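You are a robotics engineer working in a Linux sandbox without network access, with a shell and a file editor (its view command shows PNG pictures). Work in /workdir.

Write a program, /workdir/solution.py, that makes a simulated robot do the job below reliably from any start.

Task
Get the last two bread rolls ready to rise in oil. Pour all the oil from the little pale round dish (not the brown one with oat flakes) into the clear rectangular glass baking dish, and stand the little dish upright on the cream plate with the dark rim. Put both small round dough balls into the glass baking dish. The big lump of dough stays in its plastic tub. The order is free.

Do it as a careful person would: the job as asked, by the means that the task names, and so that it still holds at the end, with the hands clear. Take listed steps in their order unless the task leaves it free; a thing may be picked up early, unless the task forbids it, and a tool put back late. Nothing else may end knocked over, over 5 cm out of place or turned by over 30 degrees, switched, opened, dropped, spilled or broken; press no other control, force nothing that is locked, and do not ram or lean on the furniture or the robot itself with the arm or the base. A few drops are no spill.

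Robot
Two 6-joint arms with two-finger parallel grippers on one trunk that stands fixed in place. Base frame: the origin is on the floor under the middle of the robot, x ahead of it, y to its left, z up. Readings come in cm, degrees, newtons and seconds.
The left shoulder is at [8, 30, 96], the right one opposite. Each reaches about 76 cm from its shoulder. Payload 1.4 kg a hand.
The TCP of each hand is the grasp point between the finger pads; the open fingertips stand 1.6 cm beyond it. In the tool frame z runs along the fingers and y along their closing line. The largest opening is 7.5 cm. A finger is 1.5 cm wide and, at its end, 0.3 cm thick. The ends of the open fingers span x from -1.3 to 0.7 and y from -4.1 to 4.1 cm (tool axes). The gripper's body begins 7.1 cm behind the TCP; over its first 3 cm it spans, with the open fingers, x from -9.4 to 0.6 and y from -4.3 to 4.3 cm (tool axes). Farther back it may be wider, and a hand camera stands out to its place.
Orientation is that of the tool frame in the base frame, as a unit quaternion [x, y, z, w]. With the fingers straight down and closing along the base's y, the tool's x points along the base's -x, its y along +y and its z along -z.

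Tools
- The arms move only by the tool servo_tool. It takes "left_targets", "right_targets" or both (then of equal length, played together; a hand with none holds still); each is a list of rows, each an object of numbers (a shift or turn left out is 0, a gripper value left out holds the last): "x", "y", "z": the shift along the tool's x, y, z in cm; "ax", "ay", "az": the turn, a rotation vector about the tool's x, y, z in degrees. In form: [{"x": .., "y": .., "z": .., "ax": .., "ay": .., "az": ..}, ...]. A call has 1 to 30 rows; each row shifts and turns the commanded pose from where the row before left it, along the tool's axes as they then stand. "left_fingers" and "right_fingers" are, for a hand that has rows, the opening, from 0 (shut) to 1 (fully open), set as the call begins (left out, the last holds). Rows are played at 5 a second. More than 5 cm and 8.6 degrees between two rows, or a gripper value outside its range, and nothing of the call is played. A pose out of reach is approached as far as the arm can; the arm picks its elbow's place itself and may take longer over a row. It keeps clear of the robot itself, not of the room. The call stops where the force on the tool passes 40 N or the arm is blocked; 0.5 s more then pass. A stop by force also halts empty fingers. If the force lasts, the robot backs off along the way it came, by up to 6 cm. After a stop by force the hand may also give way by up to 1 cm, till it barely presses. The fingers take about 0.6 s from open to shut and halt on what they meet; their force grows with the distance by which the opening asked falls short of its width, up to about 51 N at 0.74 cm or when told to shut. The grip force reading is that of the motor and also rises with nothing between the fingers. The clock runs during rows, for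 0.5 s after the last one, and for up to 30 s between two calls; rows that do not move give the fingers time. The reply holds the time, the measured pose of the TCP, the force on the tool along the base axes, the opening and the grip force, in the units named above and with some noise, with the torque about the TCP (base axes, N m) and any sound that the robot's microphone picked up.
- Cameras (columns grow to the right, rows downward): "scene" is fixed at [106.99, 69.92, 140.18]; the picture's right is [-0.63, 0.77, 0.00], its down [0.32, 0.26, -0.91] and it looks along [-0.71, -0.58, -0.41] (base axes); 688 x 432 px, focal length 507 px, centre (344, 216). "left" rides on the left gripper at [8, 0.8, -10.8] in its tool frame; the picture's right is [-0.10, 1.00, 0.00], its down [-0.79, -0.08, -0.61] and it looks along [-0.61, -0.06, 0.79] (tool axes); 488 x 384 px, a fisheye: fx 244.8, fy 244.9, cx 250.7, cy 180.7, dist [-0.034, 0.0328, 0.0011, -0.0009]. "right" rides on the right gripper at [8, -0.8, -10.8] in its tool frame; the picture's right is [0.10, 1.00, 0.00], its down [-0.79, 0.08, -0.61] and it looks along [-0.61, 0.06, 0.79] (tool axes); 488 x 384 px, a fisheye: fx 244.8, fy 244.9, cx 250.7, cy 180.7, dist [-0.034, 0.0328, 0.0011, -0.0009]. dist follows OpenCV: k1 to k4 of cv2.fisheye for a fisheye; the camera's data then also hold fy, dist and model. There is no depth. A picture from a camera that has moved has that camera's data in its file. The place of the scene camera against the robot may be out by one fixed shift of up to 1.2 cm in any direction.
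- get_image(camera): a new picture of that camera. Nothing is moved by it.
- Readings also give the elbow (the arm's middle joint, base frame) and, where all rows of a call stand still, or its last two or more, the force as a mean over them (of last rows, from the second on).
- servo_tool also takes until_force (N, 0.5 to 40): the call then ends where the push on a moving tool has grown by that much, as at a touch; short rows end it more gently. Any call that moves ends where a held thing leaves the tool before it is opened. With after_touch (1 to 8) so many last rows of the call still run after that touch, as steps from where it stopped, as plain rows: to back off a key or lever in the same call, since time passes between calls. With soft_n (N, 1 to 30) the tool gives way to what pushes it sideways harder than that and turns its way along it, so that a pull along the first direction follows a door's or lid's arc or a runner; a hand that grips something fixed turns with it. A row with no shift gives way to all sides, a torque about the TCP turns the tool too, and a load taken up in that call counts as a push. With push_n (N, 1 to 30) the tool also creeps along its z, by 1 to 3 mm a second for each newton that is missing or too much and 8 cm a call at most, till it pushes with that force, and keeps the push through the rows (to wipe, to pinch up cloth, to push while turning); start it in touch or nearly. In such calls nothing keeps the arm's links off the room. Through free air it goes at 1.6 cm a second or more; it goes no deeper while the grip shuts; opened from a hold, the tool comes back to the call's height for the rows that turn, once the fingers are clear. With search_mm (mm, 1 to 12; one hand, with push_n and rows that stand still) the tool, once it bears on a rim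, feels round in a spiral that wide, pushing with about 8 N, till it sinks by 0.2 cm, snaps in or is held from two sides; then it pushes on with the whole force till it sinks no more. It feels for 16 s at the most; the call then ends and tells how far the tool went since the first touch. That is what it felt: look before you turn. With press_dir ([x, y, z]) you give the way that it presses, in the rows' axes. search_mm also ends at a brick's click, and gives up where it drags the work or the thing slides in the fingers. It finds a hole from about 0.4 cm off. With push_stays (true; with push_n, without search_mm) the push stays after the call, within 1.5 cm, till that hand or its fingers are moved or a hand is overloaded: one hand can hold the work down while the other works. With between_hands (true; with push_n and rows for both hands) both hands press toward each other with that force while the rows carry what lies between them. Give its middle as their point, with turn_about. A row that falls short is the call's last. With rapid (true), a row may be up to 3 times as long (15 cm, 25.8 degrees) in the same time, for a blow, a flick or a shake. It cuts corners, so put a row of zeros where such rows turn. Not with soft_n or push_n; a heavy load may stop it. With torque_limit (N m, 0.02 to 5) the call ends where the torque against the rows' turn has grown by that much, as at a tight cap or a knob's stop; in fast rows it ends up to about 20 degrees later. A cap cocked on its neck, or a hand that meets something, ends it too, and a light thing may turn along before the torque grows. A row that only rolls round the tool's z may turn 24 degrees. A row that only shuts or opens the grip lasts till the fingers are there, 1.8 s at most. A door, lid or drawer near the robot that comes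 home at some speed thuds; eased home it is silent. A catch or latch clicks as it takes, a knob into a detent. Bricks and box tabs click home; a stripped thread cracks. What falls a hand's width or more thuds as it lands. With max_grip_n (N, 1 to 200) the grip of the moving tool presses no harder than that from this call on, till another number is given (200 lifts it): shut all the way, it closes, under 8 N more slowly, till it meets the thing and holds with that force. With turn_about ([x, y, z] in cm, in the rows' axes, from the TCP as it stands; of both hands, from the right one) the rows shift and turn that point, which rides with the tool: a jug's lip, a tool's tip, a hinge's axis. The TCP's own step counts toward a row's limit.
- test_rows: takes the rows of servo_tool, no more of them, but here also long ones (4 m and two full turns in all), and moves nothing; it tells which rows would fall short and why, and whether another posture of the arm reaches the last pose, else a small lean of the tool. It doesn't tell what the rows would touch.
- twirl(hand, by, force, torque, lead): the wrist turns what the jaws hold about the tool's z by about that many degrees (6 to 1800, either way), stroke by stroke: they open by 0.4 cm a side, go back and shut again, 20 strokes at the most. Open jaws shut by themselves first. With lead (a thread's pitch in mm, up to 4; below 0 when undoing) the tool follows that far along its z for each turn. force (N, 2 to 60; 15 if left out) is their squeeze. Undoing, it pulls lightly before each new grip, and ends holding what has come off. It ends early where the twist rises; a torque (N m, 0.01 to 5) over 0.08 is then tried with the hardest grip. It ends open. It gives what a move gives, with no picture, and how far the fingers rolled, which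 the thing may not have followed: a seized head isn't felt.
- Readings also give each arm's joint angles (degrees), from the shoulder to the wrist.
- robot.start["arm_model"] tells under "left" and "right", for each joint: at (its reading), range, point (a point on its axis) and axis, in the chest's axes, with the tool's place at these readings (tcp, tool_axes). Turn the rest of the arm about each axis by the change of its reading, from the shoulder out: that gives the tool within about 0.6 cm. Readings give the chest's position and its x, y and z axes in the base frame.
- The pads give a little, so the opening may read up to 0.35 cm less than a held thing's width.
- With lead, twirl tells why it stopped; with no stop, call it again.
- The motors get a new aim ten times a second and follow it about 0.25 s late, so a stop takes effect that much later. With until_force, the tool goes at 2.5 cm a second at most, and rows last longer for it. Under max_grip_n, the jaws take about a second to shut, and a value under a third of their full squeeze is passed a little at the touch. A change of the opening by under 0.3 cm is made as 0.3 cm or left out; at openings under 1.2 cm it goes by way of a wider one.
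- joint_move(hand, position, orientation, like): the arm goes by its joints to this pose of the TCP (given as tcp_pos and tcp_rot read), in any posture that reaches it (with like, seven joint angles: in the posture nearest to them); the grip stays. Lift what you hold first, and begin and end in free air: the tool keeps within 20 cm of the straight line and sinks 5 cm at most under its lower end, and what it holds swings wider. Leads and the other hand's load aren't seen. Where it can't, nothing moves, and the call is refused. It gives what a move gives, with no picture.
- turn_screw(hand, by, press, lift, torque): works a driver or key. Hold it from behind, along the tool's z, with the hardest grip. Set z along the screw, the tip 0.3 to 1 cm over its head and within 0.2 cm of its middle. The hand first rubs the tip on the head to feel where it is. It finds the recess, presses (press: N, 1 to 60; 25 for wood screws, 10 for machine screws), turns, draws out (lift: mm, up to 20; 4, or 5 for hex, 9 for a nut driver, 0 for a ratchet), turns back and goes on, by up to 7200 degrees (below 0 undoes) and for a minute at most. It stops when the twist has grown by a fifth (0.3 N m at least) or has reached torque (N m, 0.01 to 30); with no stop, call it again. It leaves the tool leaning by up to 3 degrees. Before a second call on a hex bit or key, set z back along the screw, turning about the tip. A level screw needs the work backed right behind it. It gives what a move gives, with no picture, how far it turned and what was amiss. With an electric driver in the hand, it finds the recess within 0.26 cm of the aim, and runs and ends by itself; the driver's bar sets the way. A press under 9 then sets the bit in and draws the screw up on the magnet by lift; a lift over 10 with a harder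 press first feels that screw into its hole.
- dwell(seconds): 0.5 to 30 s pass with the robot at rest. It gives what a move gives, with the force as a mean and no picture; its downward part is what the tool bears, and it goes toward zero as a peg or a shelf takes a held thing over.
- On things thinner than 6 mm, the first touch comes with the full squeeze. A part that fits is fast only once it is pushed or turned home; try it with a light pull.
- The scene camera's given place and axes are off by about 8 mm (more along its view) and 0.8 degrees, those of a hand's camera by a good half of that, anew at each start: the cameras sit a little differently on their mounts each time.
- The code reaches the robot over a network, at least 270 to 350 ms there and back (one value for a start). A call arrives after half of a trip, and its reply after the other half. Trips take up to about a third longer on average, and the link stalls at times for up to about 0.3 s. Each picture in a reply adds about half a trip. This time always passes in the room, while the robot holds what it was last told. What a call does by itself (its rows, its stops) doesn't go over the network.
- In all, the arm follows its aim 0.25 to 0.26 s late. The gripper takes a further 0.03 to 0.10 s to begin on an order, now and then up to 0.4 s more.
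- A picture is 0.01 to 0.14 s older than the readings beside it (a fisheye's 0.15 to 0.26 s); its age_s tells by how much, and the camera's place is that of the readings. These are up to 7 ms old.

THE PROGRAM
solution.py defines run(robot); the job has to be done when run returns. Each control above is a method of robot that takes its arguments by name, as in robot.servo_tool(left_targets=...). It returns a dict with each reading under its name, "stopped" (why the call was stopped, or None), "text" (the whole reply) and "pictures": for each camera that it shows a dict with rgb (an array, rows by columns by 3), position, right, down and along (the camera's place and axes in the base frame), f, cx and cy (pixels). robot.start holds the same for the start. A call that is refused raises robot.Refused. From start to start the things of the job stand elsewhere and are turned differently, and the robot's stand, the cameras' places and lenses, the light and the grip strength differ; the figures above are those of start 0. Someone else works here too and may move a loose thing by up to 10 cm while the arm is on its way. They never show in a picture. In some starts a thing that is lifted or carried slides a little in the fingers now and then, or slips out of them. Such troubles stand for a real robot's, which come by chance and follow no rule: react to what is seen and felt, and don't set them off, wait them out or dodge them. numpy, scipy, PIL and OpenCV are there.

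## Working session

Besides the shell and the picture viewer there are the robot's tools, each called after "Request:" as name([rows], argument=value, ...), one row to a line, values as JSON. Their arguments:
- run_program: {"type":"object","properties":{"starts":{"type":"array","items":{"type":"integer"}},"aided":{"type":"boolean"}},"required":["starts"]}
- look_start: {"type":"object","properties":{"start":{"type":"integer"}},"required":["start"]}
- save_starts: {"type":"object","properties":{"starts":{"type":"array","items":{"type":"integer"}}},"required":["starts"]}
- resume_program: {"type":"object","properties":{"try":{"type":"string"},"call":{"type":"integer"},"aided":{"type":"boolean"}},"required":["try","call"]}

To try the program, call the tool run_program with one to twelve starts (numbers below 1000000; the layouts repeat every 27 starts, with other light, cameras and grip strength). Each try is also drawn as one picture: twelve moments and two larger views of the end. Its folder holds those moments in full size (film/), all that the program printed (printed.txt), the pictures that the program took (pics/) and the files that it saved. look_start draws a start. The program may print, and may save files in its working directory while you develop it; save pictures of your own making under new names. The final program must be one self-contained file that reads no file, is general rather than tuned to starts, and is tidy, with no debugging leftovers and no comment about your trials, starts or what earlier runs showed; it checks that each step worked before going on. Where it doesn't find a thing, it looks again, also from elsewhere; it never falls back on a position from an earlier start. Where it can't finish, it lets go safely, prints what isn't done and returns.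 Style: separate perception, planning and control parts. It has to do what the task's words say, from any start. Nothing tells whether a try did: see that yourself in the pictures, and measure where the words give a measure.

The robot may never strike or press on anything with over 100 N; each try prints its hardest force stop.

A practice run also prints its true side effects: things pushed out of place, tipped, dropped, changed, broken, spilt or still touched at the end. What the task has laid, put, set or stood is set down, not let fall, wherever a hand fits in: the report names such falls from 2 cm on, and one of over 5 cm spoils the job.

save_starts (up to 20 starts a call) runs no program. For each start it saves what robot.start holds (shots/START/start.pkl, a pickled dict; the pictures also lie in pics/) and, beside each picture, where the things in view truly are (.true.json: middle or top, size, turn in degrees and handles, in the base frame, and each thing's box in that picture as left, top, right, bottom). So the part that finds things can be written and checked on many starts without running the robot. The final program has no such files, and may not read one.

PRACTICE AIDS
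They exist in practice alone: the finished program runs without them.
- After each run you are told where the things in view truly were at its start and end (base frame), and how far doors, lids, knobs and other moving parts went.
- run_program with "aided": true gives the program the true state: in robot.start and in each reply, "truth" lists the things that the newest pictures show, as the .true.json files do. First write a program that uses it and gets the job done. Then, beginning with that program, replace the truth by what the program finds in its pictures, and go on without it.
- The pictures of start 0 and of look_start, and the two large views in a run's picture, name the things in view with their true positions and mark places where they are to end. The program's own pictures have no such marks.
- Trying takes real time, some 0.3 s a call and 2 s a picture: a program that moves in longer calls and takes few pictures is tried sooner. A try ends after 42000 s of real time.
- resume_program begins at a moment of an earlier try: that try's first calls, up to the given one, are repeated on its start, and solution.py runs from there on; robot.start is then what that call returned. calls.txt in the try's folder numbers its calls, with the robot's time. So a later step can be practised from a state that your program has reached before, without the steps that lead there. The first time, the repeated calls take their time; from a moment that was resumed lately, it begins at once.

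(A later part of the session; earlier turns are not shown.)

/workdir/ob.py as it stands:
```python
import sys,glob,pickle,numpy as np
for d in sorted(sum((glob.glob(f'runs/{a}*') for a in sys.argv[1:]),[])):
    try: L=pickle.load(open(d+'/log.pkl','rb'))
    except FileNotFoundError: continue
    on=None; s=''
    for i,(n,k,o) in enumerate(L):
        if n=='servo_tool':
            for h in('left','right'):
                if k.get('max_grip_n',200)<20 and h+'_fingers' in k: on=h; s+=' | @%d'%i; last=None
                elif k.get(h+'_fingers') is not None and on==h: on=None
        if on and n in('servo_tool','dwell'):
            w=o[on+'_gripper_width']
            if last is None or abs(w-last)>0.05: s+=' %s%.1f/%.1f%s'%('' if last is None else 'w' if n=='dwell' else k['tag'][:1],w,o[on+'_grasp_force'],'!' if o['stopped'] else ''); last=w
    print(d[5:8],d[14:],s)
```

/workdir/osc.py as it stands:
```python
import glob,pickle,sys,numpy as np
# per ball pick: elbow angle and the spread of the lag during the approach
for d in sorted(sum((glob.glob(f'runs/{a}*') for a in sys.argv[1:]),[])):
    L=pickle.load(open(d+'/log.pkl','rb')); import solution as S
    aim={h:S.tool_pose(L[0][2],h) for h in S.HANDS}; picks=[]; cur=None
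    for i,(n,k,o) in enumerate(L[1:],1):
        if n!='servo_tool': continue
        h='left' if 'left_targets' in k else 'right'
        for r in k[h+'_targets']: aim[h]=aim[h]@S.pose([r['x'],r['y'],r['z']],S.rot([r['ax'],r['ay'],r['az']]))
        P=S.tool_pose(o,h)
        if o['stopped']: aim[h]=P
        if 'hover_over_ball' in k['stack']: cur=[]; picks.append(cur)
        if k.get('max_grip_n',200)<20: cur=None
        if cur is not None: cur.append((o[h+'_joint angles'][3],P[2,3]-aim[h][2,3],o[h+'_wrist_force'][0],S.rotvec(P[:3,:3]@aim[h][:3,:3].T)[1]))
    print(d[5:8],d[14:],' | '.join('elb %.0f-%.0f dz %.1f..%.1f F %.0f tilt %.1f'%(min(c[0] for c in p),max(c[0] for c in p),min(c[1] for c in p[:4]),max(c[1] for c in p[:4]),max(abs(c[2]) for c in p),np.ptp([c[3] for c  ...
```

```bash
cd /workdir; cat src/a_geom.py src/b0_view.py src/b1_find.py src/z_dev.py
```

```text
"""Pours the oil into the glass dish, stands its little dish on the plate and lays both dough balls in the glass.

Perception fits the things' outlines to the edges in a picture, planning picks poses that are in reach and
clear of the dishes, control moves the arms through them, and the job checks each step before the next.
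The little oil dish is called the bowl here. Lengths are in cm and angles in degrees, in the base frame.
"""
import itertools
from dataclasses import dataclass, field, replace

import cv2
import numpy as np
from scipy import ndimage, optimize
from scipy.spatial.transform import Rotation

# ======================================== Sizes and geometry ========================================

WORKTOP = 90.0
BOWL_RADIUS, BOWL_HEIGHT, BOWL_WALL, BOWL_SLOPE = 4.2, 3.0, 0.3, 14.0
PLATE_RADIUS, PLATE_HEIGHT, PLATE_FLOOR = 8.9, 1.9, 0.4
GLASS_RIM, GLASS_CORNER, GLASS_HANDLE = np.array([16.3, 11.2]), 4.0, 19.7
GLASS_HEIGHT, GLASS_FLOOR = 5.5, 0.5
BALL_RADIUS, BALL_MIDDLE = 2.45, 1.75
FULL_OPENING = 7.5
UP = np.array([0.0, 0.0, 1.0])
HANDS = ("left", "right")
WORK_AREA = ((26.0, -40.0), (82.0, 64.0))


def rot(vector):
    return Rotation.from_rotvec(np.asarray(vector, float), degrees=True).as_matrix()


def rotvec(matrix):
    return Rotation.from_matrix(matrix).as_rotvec(degrees=True)


def pose(position=(0, 0, 0), axes=np.eye(3)):
    position, axes = np.asarray(position, float), np.asarray(axes, float)
    result = np.zeros(np.broadcast_shapes(position.shape[:-1], axes.shape[:-2]) + (4, 4))
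    result[..., :3, :3], result[..., :3, 3], result[..., 3, 3] = axes, position, 1
    return result


def shifted(frame, shift):
    return pose(frame[..., :3, 3] + shift, frame[..., :3, :3])


def apply(frame, points):
    return np.asarray(points, float) @ np.swapaxes(frame[..., :3, :3], -1, -2) + frame[..., None, :3, 3]


def inverse(frame):
    return np.linalg.inv(frame)


def unit(vector):
    return vector / np.linalg.norm(vector, axis=-1, keepdims=True)


def distance(a, b):
    return float(np.hypot(a[0] - b[0], a[1] - b[1]))


def around(place, reach):
    return np.asarray(place[:2]) - reach, np.asarray(place[:2]) + reach


def in_work_area(place):
    return bool(np.all((place[:2] > WORK_AREA[0]) & (place[:2] < WORK_AREA[1])))


def tool_pose(readings, hand):
    return pose(readings[hand + "_tcp_pos"], Rotation.from_quat(readings[hand + "_tcp_rot"]).as_matrix())


def grid(*axes):
    return np.array(list(itertools.product(*axes)), float)


def spin(degrees):
    return rot(np.multiply.outer(degrees, UP))


def tool_axes(heading, tilt, roll=0.0):
    """Fingers down, tilted toward the heading and rolled about themselves."""
    angles = np.stack(np.broadcast_arrays(heading, 180 - np.asarray(tilt, float), roll), -1)
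    return Rotation.from_euler("ZYZ", angles, degrees=True).as_matrix()


def rounded_box_distance(points, half, corner):
    q = np.abs(points) - (np.asarray(half) - corner)
    return np.linalg.norm(np.maximum(q, 0), axis=-1) + np.minimum(q.max(-1), 0) - corner


def glass_frame(glass):
    return pose([glass[0], glass[1], WORKTOP], rot([0, 0, glass[2]]))


def depth_in_glass(places, glass):
    """How far inside the glass dish's rim these places lie, seen from above."""
    local = (np.asarray(places)[..., :2] - glass[:2]) @ rot([0, 0, glass[2]])[:2, :2]
    return -rounded_box_distance(local, GLASS_RIM, GLASS_CORNER)


@dataclass
class World:
    """Where the things were last seen: x and y, and for the glass dish also its turn."""
    bowl: np.ndarray = None
    plate: np.ndarray = None
    glass: np.ndarray = None
    loose_balls: list = field(default_factory=list)
    laid_balls: list = field(default_factory=list)

    @property
    def balls(self):
        return self.loose_balls + [apply(glass_frame(self.glass), [place])[0] for place in self.laid_balls]

    def in_glass(self, place):
        return depth_in_glass(place, self.glass) > -1.0

    def add_laid_ball(self, place):
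        """Keeps a ball's place in the glass dish's own frame, as it moves with the dish."""
        local = apply(inverse(glass_frame(self.glass)), [[*place[:2], WORKTOP]])[0]
        if all(distance(other, local) > 4.5 for other in self.laid_balls):
            self.laid_balls.append(local)


# =========================================== Perception ===========================================


class View:
    """One picture: its camera model, its colours and a map of its edges."""

    def __init__(self, picture):
        axes = np.column_stack([picture["right"], picture["down"], picture["along"]])
        self.frame = pose(picture["position"], rot(rotvec(axes)))
        self.focal = np.array([picture["f"], picture.get("fy", picture["f"])])
        self.centre = np.array([picture["cx"], picture["cy"]]) - 0.5
        self.fisheye = picture.get("dist")
        self.hand = self.tool = None
        self.rgb = picture["rgb"]
        self.lab = cv2.cvtColor(self.rgb.astype(np.float32) / 255, cv2.COLOR_RGB2Lab)
        self.white = np.median(self.lab[self.lab[..., 0] >= np.percentile(self.lab[..., 0], 70)], 0)
        self.edges, self.blurred = thin_edges(self.lab), {}

    def project(self, points):
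        local = (points - self.frame[:3, 3]) @ self.frame[:3, :3]
        radius = np.hypot(local[..., 0], local[..., 1]) + 1e-9
        if self.fisheye is None:
            scale = 1 / np.maximum(local[..., 2], 1e-3)
        else:
            angle = np.minimum(np.arctan2(radius, local[..., 2]), 1.6)
            scale = angle * np.polyval([*self.fisheye[::-1], 1], angle ** 2) / radius
        return local[..., :2] * scale[..., None] * self.focal + self.centre

    def eye_in(self, frame):
        return (inverse(frame) @ self.frame)[..., :3, 3]

    def match(self, segments, blur):
        """How well edges run along each set of short 3D segments: 1 at best, 0 by chance."""
        if blur not in self.blurred:
            edges = cv2.GaussianBlur(self.edges, None, blur) * np.float32(blur * np.sqrt(2 * np.pi))
            edges /= np.maximum(1, np.linalg.norm(edges, axis=-1, keepdims=True))
            self.blurred[blur] = np.dstack([edges, np.ones_like(edges[..., 0])])
        ends = self.project(segments)
        x, y = np.moveaxis(ends[..., 1, :] - ends[..., 0, :], -1, 0)
        cosine, sine, in_view = np.moveaxis(sample(self.blurred[blur], ends.mean(-2)), -1, 0)
        along = (cosine * (y * y - x * x) - sine * 2 * x * y) / (x * x + y * y + 1e-9)
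        return along.mean(-1) / (0.4 + 0.6 * in_view.mean(-1))

    def colours(self, points):
        """Lightness (1 is white), chroma and hue at these points, freed of the picture's colour cast."""
        lab = sample(self.lab, self.project(points))
        lightness = lab[:, 0] / self.white[0]
        a, b = np.median(lab[:, 1:] - np.outer(lightness, self.white[1:]), 0)
        return lightness, np.hypot(a, b), np.degrees(np.arctan2(b, a))


def sample(image, pixels):
    flat = pixels.reshape(-1, pixels.shape[-2], 2).astype(np.float32)
    parts = [cv2.remap(image, part, None, cv2.INTER_LINEAR) for part in np.array_split(flat, len(flat) // 30000 + 1)]
    return np.concatenate(parts).reshape(pixels.shape[:-1] + image.shape[2:])


def thin_edges(lab, faint=1.2):
    """One-pixel colour edges as doubled-angle vectors, nearly independent of contrast."""
    smooth = cv2.GaussianBlur(lab * np.float32([1, 1.5, 1.5]), None, 0.9)
    dx, dy = (cv2.Sobel(smooth, -1, *order, scale=1 / 8) for order in ((1, 0), (0, 1)))
    doubled = (dx * dx - dy * dy + 2j * dx * dy).sum(-1)
    strength, angle = np.sqrt(np.abs(doubled)), np.angle(doubled)
    pixels = np.dstack(np.meshgrid(np.arange(lab.shape[1]), np.arange(lab.shape[0])))
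    step = np.dstack([np.cos(angle / 2), np.sin(angle / 2)])
    crest = (strength >= sample(strength, pixels + step)) & (strength > sample(strength, pixels - step))
    weight = crest * strength ** 2 / (strength ** 2 + faint ** 2)
    return np.dstack([weight * np.cos(angle), weight * np.sin(angle)]).astype(np.float32)


def climb(score, guess, spread, blurs=(3.0, 2.0, 1.2), count=120, rounds=14):
    """Maximises score(batch of parameters, blur) by differential evolution, from coarse to fine."""
    random = np.random.default_rng(0)
    crowd = np.vstack([guess, guess + spread * random.standard_normal((count - 1, len(guess)))])
    for blur in blurs:
        values = score(crowd, blur)
        for _ in range(rounds):
            leaders = crowd[random.choice(np.argsort(-values)[:count // 6], count)]
            first, second = crowd[random.integers(count, size=(2, count))]
            trials = crowd + random.uniform(0.3, 0.9, (count, 1)) * (leaders - crowd + first - second)
            results = score(trials, blur)
            better = results > values
            crowd[better], values[better] = trials[better], results[better]
    return crowd[np.argmax(values)], float(values.max())


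def segments_of(points):
    return np.stack([points[:-1], points[1:]], 1)


def arc(radius, height, first=0.0, last=360.0, count=48):
    return segments_of(spin(np.linspace(first, last, count + 1)) @ np.array([radius, 0, height]))


def resampled(points, count, measure=None):
    steps = np.linalg.norm(np.diff(points if measure is None else measure, axis=0), axis=1)
    lengths = np.concatenate([[0], np.cumsum(steps)])
    wanted = np.linspace(0, lengths[-1], count + 1)
    return np.column_stack([np.interp(wanted, lengths, column) for column in points.T])


def placed(frames, segments):
    return apply(frames, segments.reshape(*segments.shape[:-3], -1, 3)).reshape(frames.shape[:-2] + segments.shape[-3:])


def silhouette(profile, eye, count):
    """Outline of a body of revolution with these (radius, height) rings, seen from the eye."""
    points = np.concatenate([spin(np.arange(0, 360, 4.0)) @ [radius, 0, z] for radius, z in resampled(profile, 12)])
    across = unit(np.cross(UP, eye))
    seen = unit(points - eye) @ np.column_stack([across, np.cross(unit(eye), across)])
    hull = cv2.convexHull(seen.astype(np.float32), returnPoints=False)[:, 0]
    hull = np.append(hull, hull[0])
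    return segments_of(resampled(points[hull], count, seen[hull]))


FINGER = np.array([[-4.1, 0, -3.5], [-0.87, 0, 1.39], [0.6, 0, 1.38], [0.6, 0.26, 1.38],
                   [0.44, 0.78, -0.91], [0.49, 2.2, -4.41], [0.9, 2.28, -6]])
PAD = np.array([-0.25, 0.0, 0.75])


def fit_mount(view, tool, opening):
    """Where the camera really sits on the hand, from the outline of its fingers."""
    legs = zip(FINGER, FINGER[1:], (10, 6, 2, 8, 10, 4))
    finger = np.concatenate([segments_of(np.linspace(a, b, count + 1)) for a, b, count in legs]) + [0, opening / 2, 0]
    outline = np.concatenate([finger, finger * [1, -1, 1]])

    def score(offsets, blur):
        frames = tool @ pose(offsets[:, :3], rot(offsets[:, 3:]))
        return view.match(placed(frames, outline), blur) - 0.016 * np.square(offsets).sum(1)

    offset, _ = climb(score, np.zeros(6), np.full(6, 0.5), (4.0, 2.0, 1.2))
    return inverse(tool @ pose(offset[:3], rot(offset[3:]))) @ view.frame


BOWL_PROFILE = np.array([[BOWL_RADIUS, 0], [4.0, -1], [3.35, -2], [2.72, -2.6], [2.2, -BOWL_HEIGHT]])
BALL_PROFILE = np.array([[BALL_RADIUS * np.cos(a), BALL_MIDDLE * np.sin(a)] for a in np.linspace(-1.4, 1.4, 15)])


def mirrored(quarter, count):
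    segments = segments_of(resampled(np.pad(quarter, ((0, 0), (0, 1))), count))
    return np.concatenate([segments * [x, y, 1] for x in (-1, 1) for y in (-1, 1)])


def glass_outline(eye=None):
    rim = np.array([[16.1, 0], [16.1, 7.3], [15.6, 9.1], [14.3, 10.4], [12.5, 10.9], [0, 10.9]])
    flange = np.array([[19.7, 0], [19.5, 4], [18.6, 7.5], [17.2, 10], [15.2, 11.4], [12.5, 11.8], [0, 11.8]])
    return np.concatenate([mirrored(rim, 12), mirrored(flange, 14)])


def bowl_outline(eye):
    toward = np.degrees(np.arctan2(eye[1], eye[0]))
    near_lip = arc(BOWL_RADIUS - BOWL_WALL, 0, toward - 70, toward + 70, 20)
    return np.concatenate([silhouette(BOWL_PROFILE, eye, 56), near_lip])


def plate_outline(eye=None):
    return np.concatenate([arc(8.15, 0), arc(PLATE_RADIUS, 0, count=24)])


def ball_outline(eye):
    return silhouette(BALL_PROFILE, eye, 40)


def squeezed_ball_outline(eye):
    return silhouette(BALL_PROFILE * [0.86, 1.15], eye, 40)


def inner_colours(view, frame, profile):
    edge = silhouette(profile, view.eye_in(frame), 40)[:, 0]
    inner = np.concatenate([edge.mean(0) + part * (edge - edge.mean(0)) for part in (0.3, 0.55, 0.8)])
    return view.colours(apply(frame, inner))


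def is_pale(view, frame):
    lightness, chroma, _ = inner_colours(view, frame, BOWL_PROFILE)
    return np.median(lightness) > 0.3 and chroma < 9


def has_dark_rim(view, frame):
    well, chroma, _ = view.colours(apply(frame, arc(7.0, -0.5)[:, 0]))
    rim = view.colours(apply(frame, arc(8.5, 0)[:, 0]))[0]
    return np.median((well - rim)[well > 0]) > 0.2 and chroma < 9


def is_clear(view, frame):
    """The worktop shows through the glass dish; its lid has the same outline but is blue."""
    _, chroma, hue = view.colours(apply(frame, grid(np.linspace(-12, 12, 7), np.linspace(-7, 7, 5), [0])))
    return chroma < 7 or hue > 0


def is_dough(view, frame):
    """Dough-coloured and shaded like a ball, unlike the flat smears in the glass dish."""
    lightness, chroma, hue = inner_colours(view, frame, BALL_PROFILE)
    middle, bright = np.percentile(lightness, [50, 95])
    return middle > 0.45 and bright > 1.08 * middle and chroma > 9 and 60 < hue < 86


def has_oil(view, frame):
    """Whether the bowl's floor looks greener than the top of its far wall."""
    eye = view.eye_in(frame)
    away = np.degrees(np.arctan2(-eye[1], -eye[0]))
    patches = np.concatenate([arc(radius, -2.2, count=12) for radius in (0.4, 0.8, 1.2)]), arc(3.8, -0.45, away - 70, away + 70)
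    floor, wall = (np.median(sample(view.lab, view.project(apply(frame, patch[:, 0]))), 0) for patch in patches)
    note('oil tint', floor[1] - wall[1] * floor[0] / wall[0])  # DEBUG
    return floor[1] - wall[1] * floor[0] / wall[0] < -2.2


def dough_in_fingers(view):
    _, chroma, hue = inner_colours(view, view.tool @ pose([0, 0, 0.5], 0.7 * np.eye(3)), BALL_PROFILE)
    note('dough in fingers', chroma, hue)  # DEBUG
    return chroma > 9 and 55 < hue < 90


@dataclass(frozen=True, eq=False)
class Shape:
    """What a thing looks like, and how far its turn, size and tilt may be from a first guess."""
    name: str
    height: float
    outline: object
    step: float
    coloured: object = lambda view, frame: True
    turn: float = 0.0
    size: float = 0.0
    tilt: float = 3.0
    dented: object = None


GLASS = Shape("glass dish", GLASS_HEIGHT - 0.2, glass_outline, 1.5, is_clear, turn=4.0)
BOWL = Shape("oil dish", BOWL_HEIGHT, bowl_outline, 0.6, is_pale)
PLATE = Shape("plate", PLATE_HEIGHT - 0.1, plate_outline, 0.8, has_dark_rim)
BALL = Shape("dough ball", BALL_MIDDLE, ball_outline, 0.5, is_dough, size=0.05, tilt=0.3, dented=squeezed_ball_outline)
GOOD_MATCH, FAINT_MATCH = 0.48, 0.37


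@dataclass
class Sighting:
    """A thing's place (x, y, turn), and the map from the room to the looking arm's readings."""
    place: np.ndarray
    to_readings: np.ndarray
    frame: np.ndarray
    match: float


def candidates(view, shape, area, count):
    """The best few places and turns for the shape on a grid over the area."""
    (x0, y0), (x1, y1) = area
    levels = np.arange(-2.0, 2.1) if view.tool is not None else np.zeros(1)
    places = grid(np.arange(x0, x1, shape.step), np.arange(y0, y1, shape.step), WORKTOP + shape.height + levels)
    pixels, eyes = view.project(places), view.frame[:3, 3] - places
    visible = np.all((pixels > 0) & (pixels < view.rgb.shape[1::-1]), 1) & (eyes[:, 2] > 0.5)
    places, eyes = places[visible], eyes[visible]
    if len(places) == 0:
        return []
    reach = np.median(np.linalg.norm(eyes, axis=1))
    slopes = np.radians(np.arange(2.5, 90, 5))
    outlines = np.array([shape.outline(reach * np.array([np.cos(slope), 0, np.sin(slope)]))[::2] for slope in slopes])
    outlines = outlines[np.abs(np.arcsin(unit(eyes)[:, 2:]) - slopes).argmin(1)]
    bearings = np.degrees(np.arctan2(eyes[:, 1], eyes[:, 0]))
    turns = np.arange(-90, 90, 7.5) if shape.turn else [0.0]
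    blur = float(np.clip(np.round(0.7 * shape.step * view.focal[0] / reach), 2, 4))
    scores = np.array([view.match(placed(pose(places, spin(turn if shape.turn else bearings)), outlines), blur)
                       for turn in turns])
    best_turn, scores, found = np.take(turns, scores.argmax(0)), scores.max(0), []
    while len(found) < count and scores.max() > 0.2:
        best = np.argmax(scores)
        found.append(np.append(places[best], best_turn[best]))
        scores[np.linalg.norm(places - places[best], axis=1) < 3.0] = 0
    return found


def refine(view, shape, guess):
    """Fits the shape near the guess, together with the error in a hand's height and tilt."""
    on_hand = view.tool is not None
    pivot = (view.tool if on_hand else view.frame)[:3, 3]
    ray = unit(guess[:3] - view.frame[:3, 3])
    across = unit(np.cross(UP, ray))
    shifts = np.array([ray, across, np.cross(ray, across) if on_hand else np.cross(UP, across)])
    slack = np.array([shape.size, 2 * shape.size, shape.tilt * on_hand, shape.tilt * on_hand, 0.6 * on_hand])

    def frames(values):
        """The shape's poses as the camera sees them, and the errors of the hand that they imply."""
        middles, tilts = guess[:3] + values[:, :3] @ shifts, rot(np.pad(values[:, 6:], ((0, 0), (0, 1))))
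        raised = np.einsum("ni,ni->n", middles - pivot, tilts[:, :, 2]) + pivot[2] - WORKTOP - shape.height
        return pose(middles, tilts @ spin(guess[3] + values[:, 3]) * (1 + values[:, None, [4, 4, 5]])), tilts, raised

    def score(values, blur):
        poses, _, raised = frames(values)
        doubt = 0.004 * np.square(np.column_stack([values[:, 4:], raised]) / (slack + 1e-4)).sum(1)
        return view.match(placed(poses, outline), blur) - doubt

    values, spread = np.zeros(8), np.array([1.2 * on_hand, 0.6, 0.6, shape.turn, *slack[:4]])
    for blurs in ((3.0, 2.0), (1.2,)):
        outline = shape.outline(view.eye_in(frames(values[None])[0][0]))
        values, match = climb(score, values, spread, blurs, 80 if on_hand else 40)
        spread = spread / 4
    (frame,), (tilt,), (raised,) = frames(values[None])
    to_readings = pose(pivot + raised * UP, tilt) @ pose(-pivot)
    return Sighting(np.append((inverse(to_readings) @ frame)[:2, 3], guess[3] + values[3]), to_readings, frame, match)


def best_fit(view, shape, guess):
    sighting = refine(view, shape, guess)
    if shape.dented and sighting.match < 0.7:
        dented = refine(view, replace(shape, outline=shape.dented), guess)
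        if dented.match > sighting.match + 0.04:
            return dented
    return sighting


def detect(view, shape, area, count=4, least_match=GOOD_MATCH):
    """All things of this shape and colour in the area, the clearest first."""
    found = []
    sightings = [best_fit(view, shape, guess) for guess in candidates(view, shape, area, count)]
    for sighting in sorted(sightings, key=lambda sighting: -sighting.match):
        new = all(distance(sighting.place, other.place) > 4 for other in found)
        if new and sighting.match > least_match and shape.coloured(view, sighting.frame):
            found.append(sighting)
    note('detect', shape.name, 'scene' if view.tool is None else 'hand', [('%.2f%s' % (s.match, '*' if any(s is f for f in found) else '' if shape.coloured(view, s.frame) else 'c'), s.place.round(1).tolist()) for s in sorted(sightings, key=lambda s: -s.match)[:4]], *([found[0].to_readings[:2, 2] * 57.3, found[0].frame[:3, 3]] if found and view.tool is not None else []))  # DEBUG
    return found


def likeliest(sightings, expected, doubt_per_cm):
    """The clearest sighting, with those far from the expected place marked down; None if there is none."""
    return max(sightings, key=lambda seen: seen.match - doubt_per_cm * distance(seen.place, expected), default=None)


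def pinch_misfit(in_tool):
    """How far a bowl's wall is from lying between the pads (cm), and from lying flat on them (degrees)."""
    tool = inverse(in_tool)
    pad = apply(tool, [PAD])[..., 0, :]
    wall = np.interp(-pad[..., 2], -BOWL_PROFILE[:, 1], BOWL_PROFILE[:, 0]) - BOWL_WALL / 2
    askew = np.cross(unit(pad), tool[..., :3, 1])[..., 2]
    return np.stack([np.linalg.norm(pad[..., :2], axis=-1) - wall, np.degrees(askew)], -1)


def fit_bowl_in_hand(view, in_tool, pinched):
    """The bowl's pose in the tool frame near the given one, and how well it matches."""
    def poses(values):
        return pose(in_tool[:3, 3] + values[:, :3], rot(values[:, 3:] @ tilt_axes) @ in_tool[:3, :3])

    def over_rim(bowls):
        return np.abs(view.eye_in(view.tool @ bowls)[..., 2])

    def score(values, blur):
        bowls = poses(values)
        edge_on = np.maximum(0, min(1.2, over_rim(in_tool)) - over_rim(bowls))
        doubts = np.column_stack([values / slack, edge_on / 0.17, pinched * pinch_misfit(bowls) / (0.08, 3.0)])
        return view.match(placed(view.tool @ bowls, outline), blur) - 0.003 * np.square(doubts).sum(1)

    tilt_axes = np.array([unit(np.cross([0, 1, 0], in_tool[:3, 2])), [0, 1, 0]])
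    values, slack = np.zeros(5), np.array([0.5, 0.5, 0.5, *((5.0, 3.5) if pinched else (2.0, 1.5))])
    for blurs, spread in (((3.0, 2.0), slack), ((1.2,), slack / 4)):
        outline = bowl_outline(view.eye_in(view.tool @ poses(values[None])[0]))
        values, match = climb(score, values, spread, blurs, 80)
    note('bowl in hand %.2f' % match, values)  # DEBUG
    return poses(values[None])[0], match


class Eyes:
    """Takes the pictures and keeps the corrections to the cameras' given places."""

    def __init__(self, robot):
        self.robot, self.mounts = robot, {}
        self.anchors, self.scene_error = {}, pose()
        for hand in HANDS:
            view, tool = View(robot.start["pictures"][hand]), tool_pose(robot.start, hand)
            self.mounts[hand] = inverse(tool) @ view.frame, fit_mount(view, tool, robot.start[hand + "_gripper_width"])

    def look(self, camera):
        view = View(self.robot.get_image(camera=camera)["pictures"][camera])
        if camera == "scene":
            view.frame = view.frame @ self.scene_error
        else:
            given, true = self.mounts[camera]
            view.hand, view.tool = camera, view.frame @ inverse(given)
            view.frame = view.tool @ true
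        return view

    def anchor(self, shape, sighting, hand_view):
        """Corrects the scene camera by a thing whose place a hand's camera has just measured."""
        view, point = self.look("scene"), np.array([*sighting.place[:2], WORKTOP + shape.height])
        given, found = view.frame @ inverse(self.scene_error), []
        for pitch in (0.0,) if self.anchors else np.linspace(-2.4, 2.4, 5):
            view.frame = given @ self.scene_error @ pose(axes=rot([pitch, 0, 0]))
            found += [(seen.match, *view.project(seen.frame[:3, 3])) for seen in detect(view, shape, around(point, 6), 2)]
        if not found or sighting.match < 0.7:
            return
        doubt = 0.03 * np.linalg.norm(hand_view.eye_in(sighting.frame))
        doubt_px = doubt * view.focal[0] / np.linalg.norm(point - given[:3, 3])
        self.anchors[shape, hand_view.hand] = point, max(found)[1:], [doubt_px]
        points, pixels, doubts = map(np.array, zip(*self.anchors.values()))

        def misfit(error):
            moved = apply(view.frame @ inverse(given @ pose(error[:3], rot(error[3:]))), points)
            return np.append(error / [0.8, 0.8, 1.2, 0.8, 0.8, 0.8], (view.project(moved) - pixels) / doubts)

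        error = optimize.least_squares(misfit, np.zeros(6), loss="soft_l1").x
        self.scene_error = pose(error[:3], rot(error[3:]))
        note('scene error', error)  # DEBUG


import pickle as _pk, sys as _sys, time as _time, traceback as _tb
np.set_printoptions(precision=2, suppress=True, linewidth=250)
_notes = []
def note(*a): _notes.append(' '.join(str(x) for x in a))
class _Rec:
    def __init__(s, r):
        s._r = r; s.start = r.start; s.Refused = r.Refused; s.log = [('start', {}, r.start)]; s.T = None
    def __getattr__(s, n):
        f = getattr(s._r, n)
        def g(*a, **k):
            o = f(*a, **k)
            st = [x.name for x in _tb.extract_stack()[:-1] if x.name not in ('run', '_run', 'attempt', 'look', 'play', 'move', '<module>')][-3:]
            s.log.append((n, dict(k, _a=a, tag='.'.join(st[-2:]), stack=st), o))
            if n == 'get_image':
                t = ['%s %s%s' % (t['name'][:5], t['centre'], ' tilt %s' % t['tilt'] if t.get('tilt') and t['name'] != 'dough ball' else '') for t in o.get('truth') or [] if t['name'] in ('oil dish', 'side plate', 'glass baking dish', 'dough ball')]
                note('PIC #%d' % (len(s.log) - 1), k['camera'], '.'.join(st), '|'.join(sorted(t)))
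            return o
        return g
_run = run
def run(robot):
    robot = _Rec(robot); t0 = _time.process_time()
    try:
        _run(robot)
    except Exception:
        note(_tb.format_exc()); raise
    finally:
        note('cpu %.0f' % (_time.process_time() - t0))
        _pk.dump(robot.log, open('log.pkl', 'wb')); open('dbg.txt', 'w').write('\n'.join(_notes) + '\n')
```

```bash
cd /workdir; python ob.py 036; python osc.py 036; ls runs | tail -30; cat dg.sh pv.py
```

```text
036 41012  | @80 3.7/1.4 l3.3/0.1 | @112 4.2/1.7 l3.8/0.7
036 41013  | @74 4.0/0.8 w3.6/1.0 | @107 4.2/1.1 l3.7/1.0
036 41014  | @86 4.0/0.0 w3.6/0.8 l3.0/1.8! | @123 4.6/0.7 w4.2/0.8 d3.8/1.0
036 41015  | @98 4.0/0.7 w3.3/1.6 | @133 4.2/1.1 d3.9/0.7
036 41016  | @82 4.0/0.7 w3.6/1.5 w3.2/0.8 | @118 2.9/0.1
036 41017  | @73 4.0/0.4 w3.4/1.8 | @108 4.2/1.7 l3.8/0.4
036 41018  | @85 3.7/0.9 w3.3/0.9 | @120 4.3/0.9 w3.9/1.8
036 41019  | @82 4.0/1.1 w3.6/0.6 l3.1/1.5 | @115 3.8/2.2
036 41020  | @76 3.7/0.9 d3.0/0.1! w3.0/0.2 | @111 4.4/0.8 d4.0/1.4
036 41021  | @77 4.0/0.6 w3.6/1.2 | @112 4.2/1.0 w3.6/1.9
036 41022  | @81 3.8/1.8 l3.2/0.1 | @115 4.3/1.6 d3.9/1.2
036 688880  | @78 4.0/0.5 w3.6/1.3 | @110 4.2/0.3 d3.8/1.2
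036 41012 elb 58-80 dz -0.3..0.3 F 9 tilt 1.2 | elb 25-58 dz -0.5..0.2 F 12 tilt 2.0
036 41013 elb 72-91 dz 0.6..0.8 F 5 tilt 0.4 | elb 39-64 dz 0.5..1.0 F 7 tilt 0.6
036 41014 elb 53-78 dz -0.8..0.4 F 6 tilt 2.2 | elb 24-38 dz -0.5..0.5 F 11 tilt 1.3
036 41015 elb 44-76 dz 0.2..1.5 F 6 tilt 2.2 | elb 42-67 dz -0.7..0.3 F 10 tilt 1.4 | elb 25-56 dz -1.0..0.1 F 13 tilt 2.1
036 41016 elb 74-96 dz -0.3..0.1 F 6 tilt 0.6 | elb 22-31 dz -1.7..0.9 F 12 tilt 6.2
036 41017 elb 71-90 dz 0.5..0.8 F 5 tilt 1.2 | elb 24-56 dz -0.5..0.8 F 10 tilt 2.1
036 41018 elb 57-79 dz -0.7..0.1 F 6 tilt 2.5 | elb 25-58 dz -1.1..0.4 F 11 tilt 2.0
036 41019 elb 66-85 dz 0.3..0.6 F 6 tilt 0.8 | elb 31-54 dz -0.8..0.4 F 14 tilt 2.0
036 41020 elb 66-88 dz -0.5..0.1 F 8 tilt 1.7 | elb 23-35 dz -0.2..0.6 F 12 tilt 1.3
036 41021 elb 78-96 dz 0.2..0.5 F 5 tilt 0.9 | elb 32-62 dz -0.7..0.3 F 12 tilt 2.3
036 41022 elb 75-94 dz 0.1..0.4 F 7 tilt 0.9 | elb 27-45 dz -0.6..0.5 F 11 tilt 2.9
036 688880 elb 43-58 dz -0.5..0.4 F 10 tilt 1.5 | elb 34-56 dz -0.7..0.2 F 11 tilt 1.8
029_start250313
030_start250313
031_start250313
032_start250313
033_start250313
034_start1001
034_start1002
034_start1003
034_start1004
034_start1005
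034_start1006
034_start250313
034_start31999
034_start820555
034_start904117
035_start250313
035_start820555
035_start904117
036_start41012
036_start41013
036_start41014
036_start41015
036_start41016
036_start41017
036_start41018
036_start41019
036_start41020
036_start41021
036_start41022
036_start688880
#!/bin/bash
# dg.sh RUN PATTERN BEFORE AFTER
sed -e 's/_run_code\.//; s/|glass \[[^]]*\]//; s/|side  \[[^]]*\]//' runs/$1/dbg.txt | grep -v "^detect plate scene\|^detect glass dish scene" | grep -B$3 -A$4 -m${5:-1} "$2" | cut -c1-${6:-200}
# pv.py RUN i j k ...   montage of logged pictures
from dev import *
L=pickle.load(open(glob.glob('runs/'+sys.argv[1])[0]+'/log.pkl','rb')); ims=[];lab=[]
zoom='z' in sys.argv
for i in [int(a) for a in sys.argv[2:] if a!='z']:
    for c,p in L[i][2]['pictures'].items():
        im=p['rgb']
        im=cv2.resize(im[60:250,150:350],None,fx=2,fy=2,interpolation=cv2.INTER_CUBIC) if zoom else cv2.resize(im,(488,384)) if len(sys.argv)>4 else im
        ims.append(im);lab.append('%d %s'%(i,L[i][1].get('tag','').split('.')[-1]))
show(ims,min(len(ims),4),lab)
```

```bash
cd /workdir; ls runs/036_start41020 runs/036_start41020/film; cat runs/036_start41020/printed.txt; ./dg.sh 036_start41020 "ball pick" 2 42 1 230
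```

```text
runs/036_start41020:
calls.txt
dbg.txt
film
film.png
log.pkl
pics
printed.txt
solution.py

runs/036_start41020/film:
00_0s.png
01_25s.png
02_56s.png
03_87s.png
04_119s.png
05_170s.png
06_213s.png
07_249s.png
08_302s.png
09_321s.png
10_373s.png
11_441s.png
stopped in row 7 (left hand): the held thing left the tool; the commanded pose is now the measured one; looking again
the dough ball has slipped out; looking again
no dough ball was found; looking again
no dough ball was found; looking again
no dough ball was found; looking again
Not done: only 1 of the 2 dough balls are seen in the glass dish
PIC #62 scene pick_ball.hover_over_ball.choose_ball_grip 
detect dough ball scene [('0.50*', [47.1, 36.6, 0.0]), ('0.36c', [51.6, 38.9, 0.0])]
ball pick [ 0. 20.  0.] room 3.4 lift -0.0 margin 41.8
  left t=126.5 aim [ 48.37  36.49 100.14] lag [-0.34 -0.1   0.15] [-0.2  0.5  0. ] open 6.80 F [-6.3, 0.5, -2.8] 
PIC #64 left do_balls.pick_ball.hover_over_ball 
detect dough ball hand [('0.76*', [48.3, 35.6, 0.0]), ('0.76', [48.3, 35.7, 0.0]), ('0.17c', [49.5, 40.3, 0.0])] [-0.07  0.01] [48.35 35.64 91.63]
PIC #65 scene pick_ball.hover_over_ball.glance 
  left t=130.3 aim [48.74 35.75 95.87] lag [ 0.01  0.18 -0.17] [-0.2  0.6 -0.3] open 6.80 F [8.3, 1.3, 2.2] 
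  left t=131.6 aim [48.38 35.47 96.18] lag [ 0.02  0.09 -0.53] [-0.3  0.9 -0.4] open 6.80 F [6.0, 1.6, 1.3] 
PIC #68 left do_balls.pick_ball 
detect dough ball hand [('0.79*', [48.0, 35.7, 0.0]), ('0.79', [48.0, 35.7, 0.0]), ('0.31c', [54.0, 32.9, 0.0])] [-0.02  0.09] [47.95 35.7  91.76]
  left t=134.3 aim [47.99 35.62 93.28] lag [ 0.   -0.01 -0.28] [-0.3  1.1 -0.3] open 6.80 F [5.7, 0.5, 1.5] 
  left t=135.8 aim [48.   35.73 92.68] lag [ 0.04 -0.08 -0.27] [-0.1  0.7 -0.1] open 6.80 F [5.7, 1.4, 0.7] 
  left t=137.2 aim [47.97 35.79 92.08] lag [-0.03 -0.02 -0.07] [0.  0.5 0.3] open 6.80 F [2.1, 0.1, -0.2] 
  left t=138.7 aim [48.03 35.73 91.48] lag [-0.05  0.05  0.49] [0.1 0.1 0.2] open 6.78 F [3.3, 0.3, 3.9] 
  left t=140.2 aim [48.06 35.66 90.88] lag [-0.08  0.05  1.05] [ 0.3 -0.6  0. ] open 6.78 F [-0.1, 0.9, 4.6] 
  left t=141.8 aim [48.06 35.66 91.93] lag [-0.08  0.06  0.29] [ 0.3 -0.4  0.1] open 6.80 F [-4.4, -0.7, -1.4] 
PIC #75 left do_balls.pick_ball 
  left t=145.7 aim [48.06 35.66 91.93] lag [-0.08 -0.    0.18] [ 0.2 -0.1  0. ] open 3.74 F [-4.8, -1.5, -0.1] 
  wait open 3.74
PIC #78 left do_balls.pick_ball 
  left t=151.4 aim [48.06 35.66 93.93] lag [-0.08 -0.03 -0.13] [-0.1  0.4 -0. ] open 3.04 F [-0.6, -0.8, -0.9] stopped in row 7 (left hand): the held thing left the tool; the commanded pose is now the measured one
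MISHAP stopped in row 7 (left hand): the held thing left the tool; the commanded pose is now the measured one
  wait open 2.96
PIC #81 left recover.watch_ball 
dough in fingers 18.170992 75.20095
PIC #82 left do_balls.lay_ball_in_glass.watch_ball 
dough in fingers 17.737064 75.47923
ball place [44.07 15.26 92.25] room 3.2 lift 0.0 margin 41.4 tipped 0
  left t=159.0 aim [ 44.12  15.24 100.72] lag [-0.06  0.2   0.14] [-0.2 -0.1  0.4] open 2.96 F [-4.4, 3.0, -3.3] 
PIC #84 scene do_balls.lay_ball_in_glass.glance 
PIC #85 left do_balls.lay_ball_in_glass.watch_ball 
dough in fingers 10.651641 66.02245
  left t=163.7 aim [44.17 15.04 92.88] lag [0.06 0.01 0.35] [-0.4 -0.2  0.3] open 2.96 F [-6.2, 2.2, -1.9] 
PIC #87 left do_balls.lay_ball_in_glass.watch_ball 
dough in fingers 7.4399767 73.978645
MISHAP the dough ball has slipped out
  left t=169.7 aim [ 28.  46. 112.] lag [ 0.07  0.   -0.21] [-0.3  0.2  0.2] open 2.96 F [0.4, -2.1, -2.0] 
PIC #89 scene count_balls.take_stock.glance 
PIC #90 scene do_balls.count_balls.take_stock 
detect dough ball scene [('0.59c', [60.1, -6.3, 0.0]), ('0.58*', [59.0, 38.2, 0.0]), ('0.54', [45.4, 37.6, 0.0]), ('0.52c', [30.1, 39.0, 0.0])]
  left t=176.3 aim [ 43.06  17.9  112.  ] lag [0.09 0.17 0.09] [-0.3 -0.4  0. ] open 7.50 F [-7.3, 3.3, -7.4] 
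PIC #92 left do_balls.count_balls.look_down_on 
detect dough ball hand [('0.51c', [61.3, 7.2, 0.0]), ('0.51c', [61.2, 7.3, 0.0]), ('0.45c', [58.0, 14.1, 0.0]), ('0.45c', [57.9, 14.1, 0.0])]
PIC #93 scene do_balls.take_stock.glance 
```

```bash
cd /workdir; ./dg.sh 036_start41016 "ball pick" 0 200 1 230 | tail -n +60 | head -90; cat ob.py
```

```text
  left t=226.3 aim [58.38 41.89 92.07] lag [-0.82 -0.01 -0.81] [-0.6  2.9 -0.4] open 6.80 F [12.5, 2.6, 4.3] 
  left t=228.1 aim [59.3  42.03 91.47] lag [-0.57 -0.14  1.35] [-0.1  0.2 -0.7] open 6.80 F [-12.5, -1.6, 0.2] 
  left t=229.7 aim [59.3  42.03 92.82] lag [-0.27 -0.02 -0.9 ] [-0.5  1.6 -0.6] open 6.80 F [4.3, 0.6, 1.2] 
PIC #117 left do_balls.pick_ball 
  left t=234.0 aim [59.3  42.03 92.82] lag [0.08 0.1  0.25] [-0.1 -0.3 -0.2] open 2.88 F [-6.3, -1.4, -1.9] 
  wait open 2.88
PIC #120 left do_balls.pick_ball 
  left t=238.8 aim [59.3  42.03 94.82] lag [-0.17  0.02 -1.85] [-0.7  2.6 -0.4] open 2.88 F [11.2, 3.3, 0.5] 
  wait open 2.88
PIC #123 left do_balls.lay_ball_in_glass.watch_ball 
dough in fingers 1.9867871 39.084915
MISHAP the dough ball has slipped out
  left t=246.5 aim [ 28.  46. 112.] lag [0.37 0.4  0.17] [ 0.6 -0.2  0. ] open 2.88 F [3.3, 2.1, 5.0] 
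PIC #125 scene count_balls.take_stock.glance 
PIC #126 scene do_balls.count_balls.take_stock 
detect dough ball scene [('0.75*', [55.1, 41.1, 0.0]), ('0.62*', [36.3, 22.2, 0.0]), ('0.60c', [58.3, -5.0, 0.0]), ('0.51c', [37.4, 27.3, 0.0])]
  left t=252.6 aim [ 36.93  22.87 112.  ] lag [-0.2   0.25 -0.12] [-0.2  0.2 -0.2] open 7.50 F [-4.5, 2.5, -6.4] 
PIC #128 left do_balls.count_balls.look_down_on 
detect dough ball hand [('0.71*', [57.0, 38.1, 0.0]), ('0.53*', [40.1, 19.6, 0.0]), ('0.53', [40.1, 19.6, 0.0]), ('0.51*', [55.6, 10.1, 0.0])] [-0.16  0.02] [57.02 38.07 92.24]
  left t=257.8 aim [ 28.  46. 112.] lag [-0.08  0.22 -0.15] [ 0.   0.1 -0.2] open 7.50 F [-1.5, -2.5, -3.1] 
cpu 26
import sys,glob,pickle,numpy as np
for d in sorted(sum((glob.glob(f'runs/{a}*') for a in sys.argv[1:]),[])):
    try: L=pickle.load(open(d+'/log.pkl','rb'))
    except FileNotFoundError: continue
    on=None; s=''
    for i,(n,k,o) in enumerate(L):
        if n=='servo_tool':
            for h in('left','right'):
                if k.get('max_grip_n',200)<20 and h+'_fingers' in k: on=h; s+=' | @%d'%i; last=None
                elif k.get(h+'_fingers') is not None and on==h: on=None
        if on and n in('servo_tool','dwell'):
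            w=o[on+'_gripper_width']
            if last is None or abs(w-last)>0.05: s+=' %s%.1f/%.1f%s'%('' if last is None else 'w' if n=='dwell' else k['tag'][:1],w,o[on+'_grasp_force'],'!' if o['stopped'] else ''); last=w
    print(d[5:8],d[14:],s)
```

```bash
cd /workdir; python pv.py 036_start41020 z 68 75 78 81 82 85 87 92; cp v/a.png v/b.png; ./dg.sh 036_start41016 "ball pick" 0 200 1 230 | tail -n +40 | head -22; python pv.py 036_start41016 106 110 117 120
```

```text
detect dough ball scene [('0.70*', [56.0, 41.5, 0.0]), ('0.65*', [36.4, 22.2, 0.0]), ('0.59c', [58.3, -5.0, 0.0]), ('0.55c', [56.7, -0.6, 0.0])]
PIC #101 scene do_balls.search 
detect dough ball scene [('0.69*', [56.0, 41.5, 0.0]), ('0.60*', [36.4, 22.2, 0.0]), ('0.59c', [58.3, -5.0, 0.0]), ('0.56c', [37.5, 27.2, 0.0])]
  left t=206.4 aim [ 47.19  39.47 109.  ] lag [ 0.22  0.1  -0.35] [-0.2  0.5 -0.7] open 7.50 F [9.9, 2.4, 7.5] 
PIC #103 left do_balls.search.look_down_on 
detect dough ball hand [('0.72*', [57.7, 40.8, 0.0]), ('0.72', [57.9, 40.8, 0.0]), ('0.72', [57.8, 40.8, 0.0]), ('0.38c', [61.2, 26.3, 0.0])] [-0.05  0.09] [57.72 40.77 92.69]
PIC #104 scene pick_ball.hover_over_ball.choose_ball_grip 
detect dough ball scene [('0.74*', [56.0, 41.5, 0.0]), ('0.74', [56.0, 41.5, 0.0])]
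ball pick [ 0. 20.  0.] room 3.1 lift -0.0 margin 25.7
  left t=210.9 aim [ 57.76  40.81 100.14] lag [-0.27  0.08 -1.74] [-0.8  2.6 -0.2] open 6.80 F [10.2, 2.4, 2.2] 
PIC #106 left do_balls.pick_ball.hover_over_ball 
detect dough ball hand [('0.70*', [57.0, 41.4, 0.0]), ('0.70', [56.9, 41.4, 0.0]), ('0.70', [57.0, 41.4, 0.0])] [-0.03  0.13] [57.01 41.38 93.05]
PIC #107 scene pick_ball.hover_over_ball.glance 
  left t=215.1 aim [57.33 41.31 99.18] lag [-0.1  -0.09 -1.46] [-0.8  2.3 -0.1] open 6.80 F [12.0, 2.1, 3.1] 
  left t=217.2 aim [57.16 41.48 98.91] lag [1.1  0.11 0.85] [ 0.5 -3.2 -0.1] open 6.80 F [-7.1, -1.1, -3.7] 
PIC #110 left do_balls.pick_ball 
detect dough ball hand [('0.69*', [58.4, 42.0, 0.0]), ('0.69', [58.4, 42.0, 0.0]), ('0.24', [55.1, 39.0, 0.0])] [-0.02  0.01] [58.43 42.01 93.74]
  left t=221.0 aim [57.37 41.91 93.87] lag [ 0.11 -0.02 -0.85] [-0.2  0.8  0.1] open 6.80 F [7.2, 1.4, 1.3] 
  left t=223.0 aim [58.37 42.04 93.27] lag [0.07 0.05 0.14] [ 0.3 -0.2 -0.1] open 6.80 F [-11.5, -2.9, -3.1] 
  left t=224.5 aim [58.41 41.97 92.67] lag [0.1  0.14 0.59] [ 0.5 -0.9 -0.3] open 6.80 F [-11.2, -2.5, -2.4] 
  left t=226.3 aim [58.38 41.89 92.07] lag [-0.82 -0.01 -0.81] [-0.6  2.9 -0.4] open 6.80 F [12.5, 2.6, 4.3] 
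  left t=228.1 aim [59.3  42.03 91.47] lag [-0.57 -0.14  1.35] [-0.1  0.2 -0.7] open 6.80 F [-12.5, -1.6, 0.2] 
```

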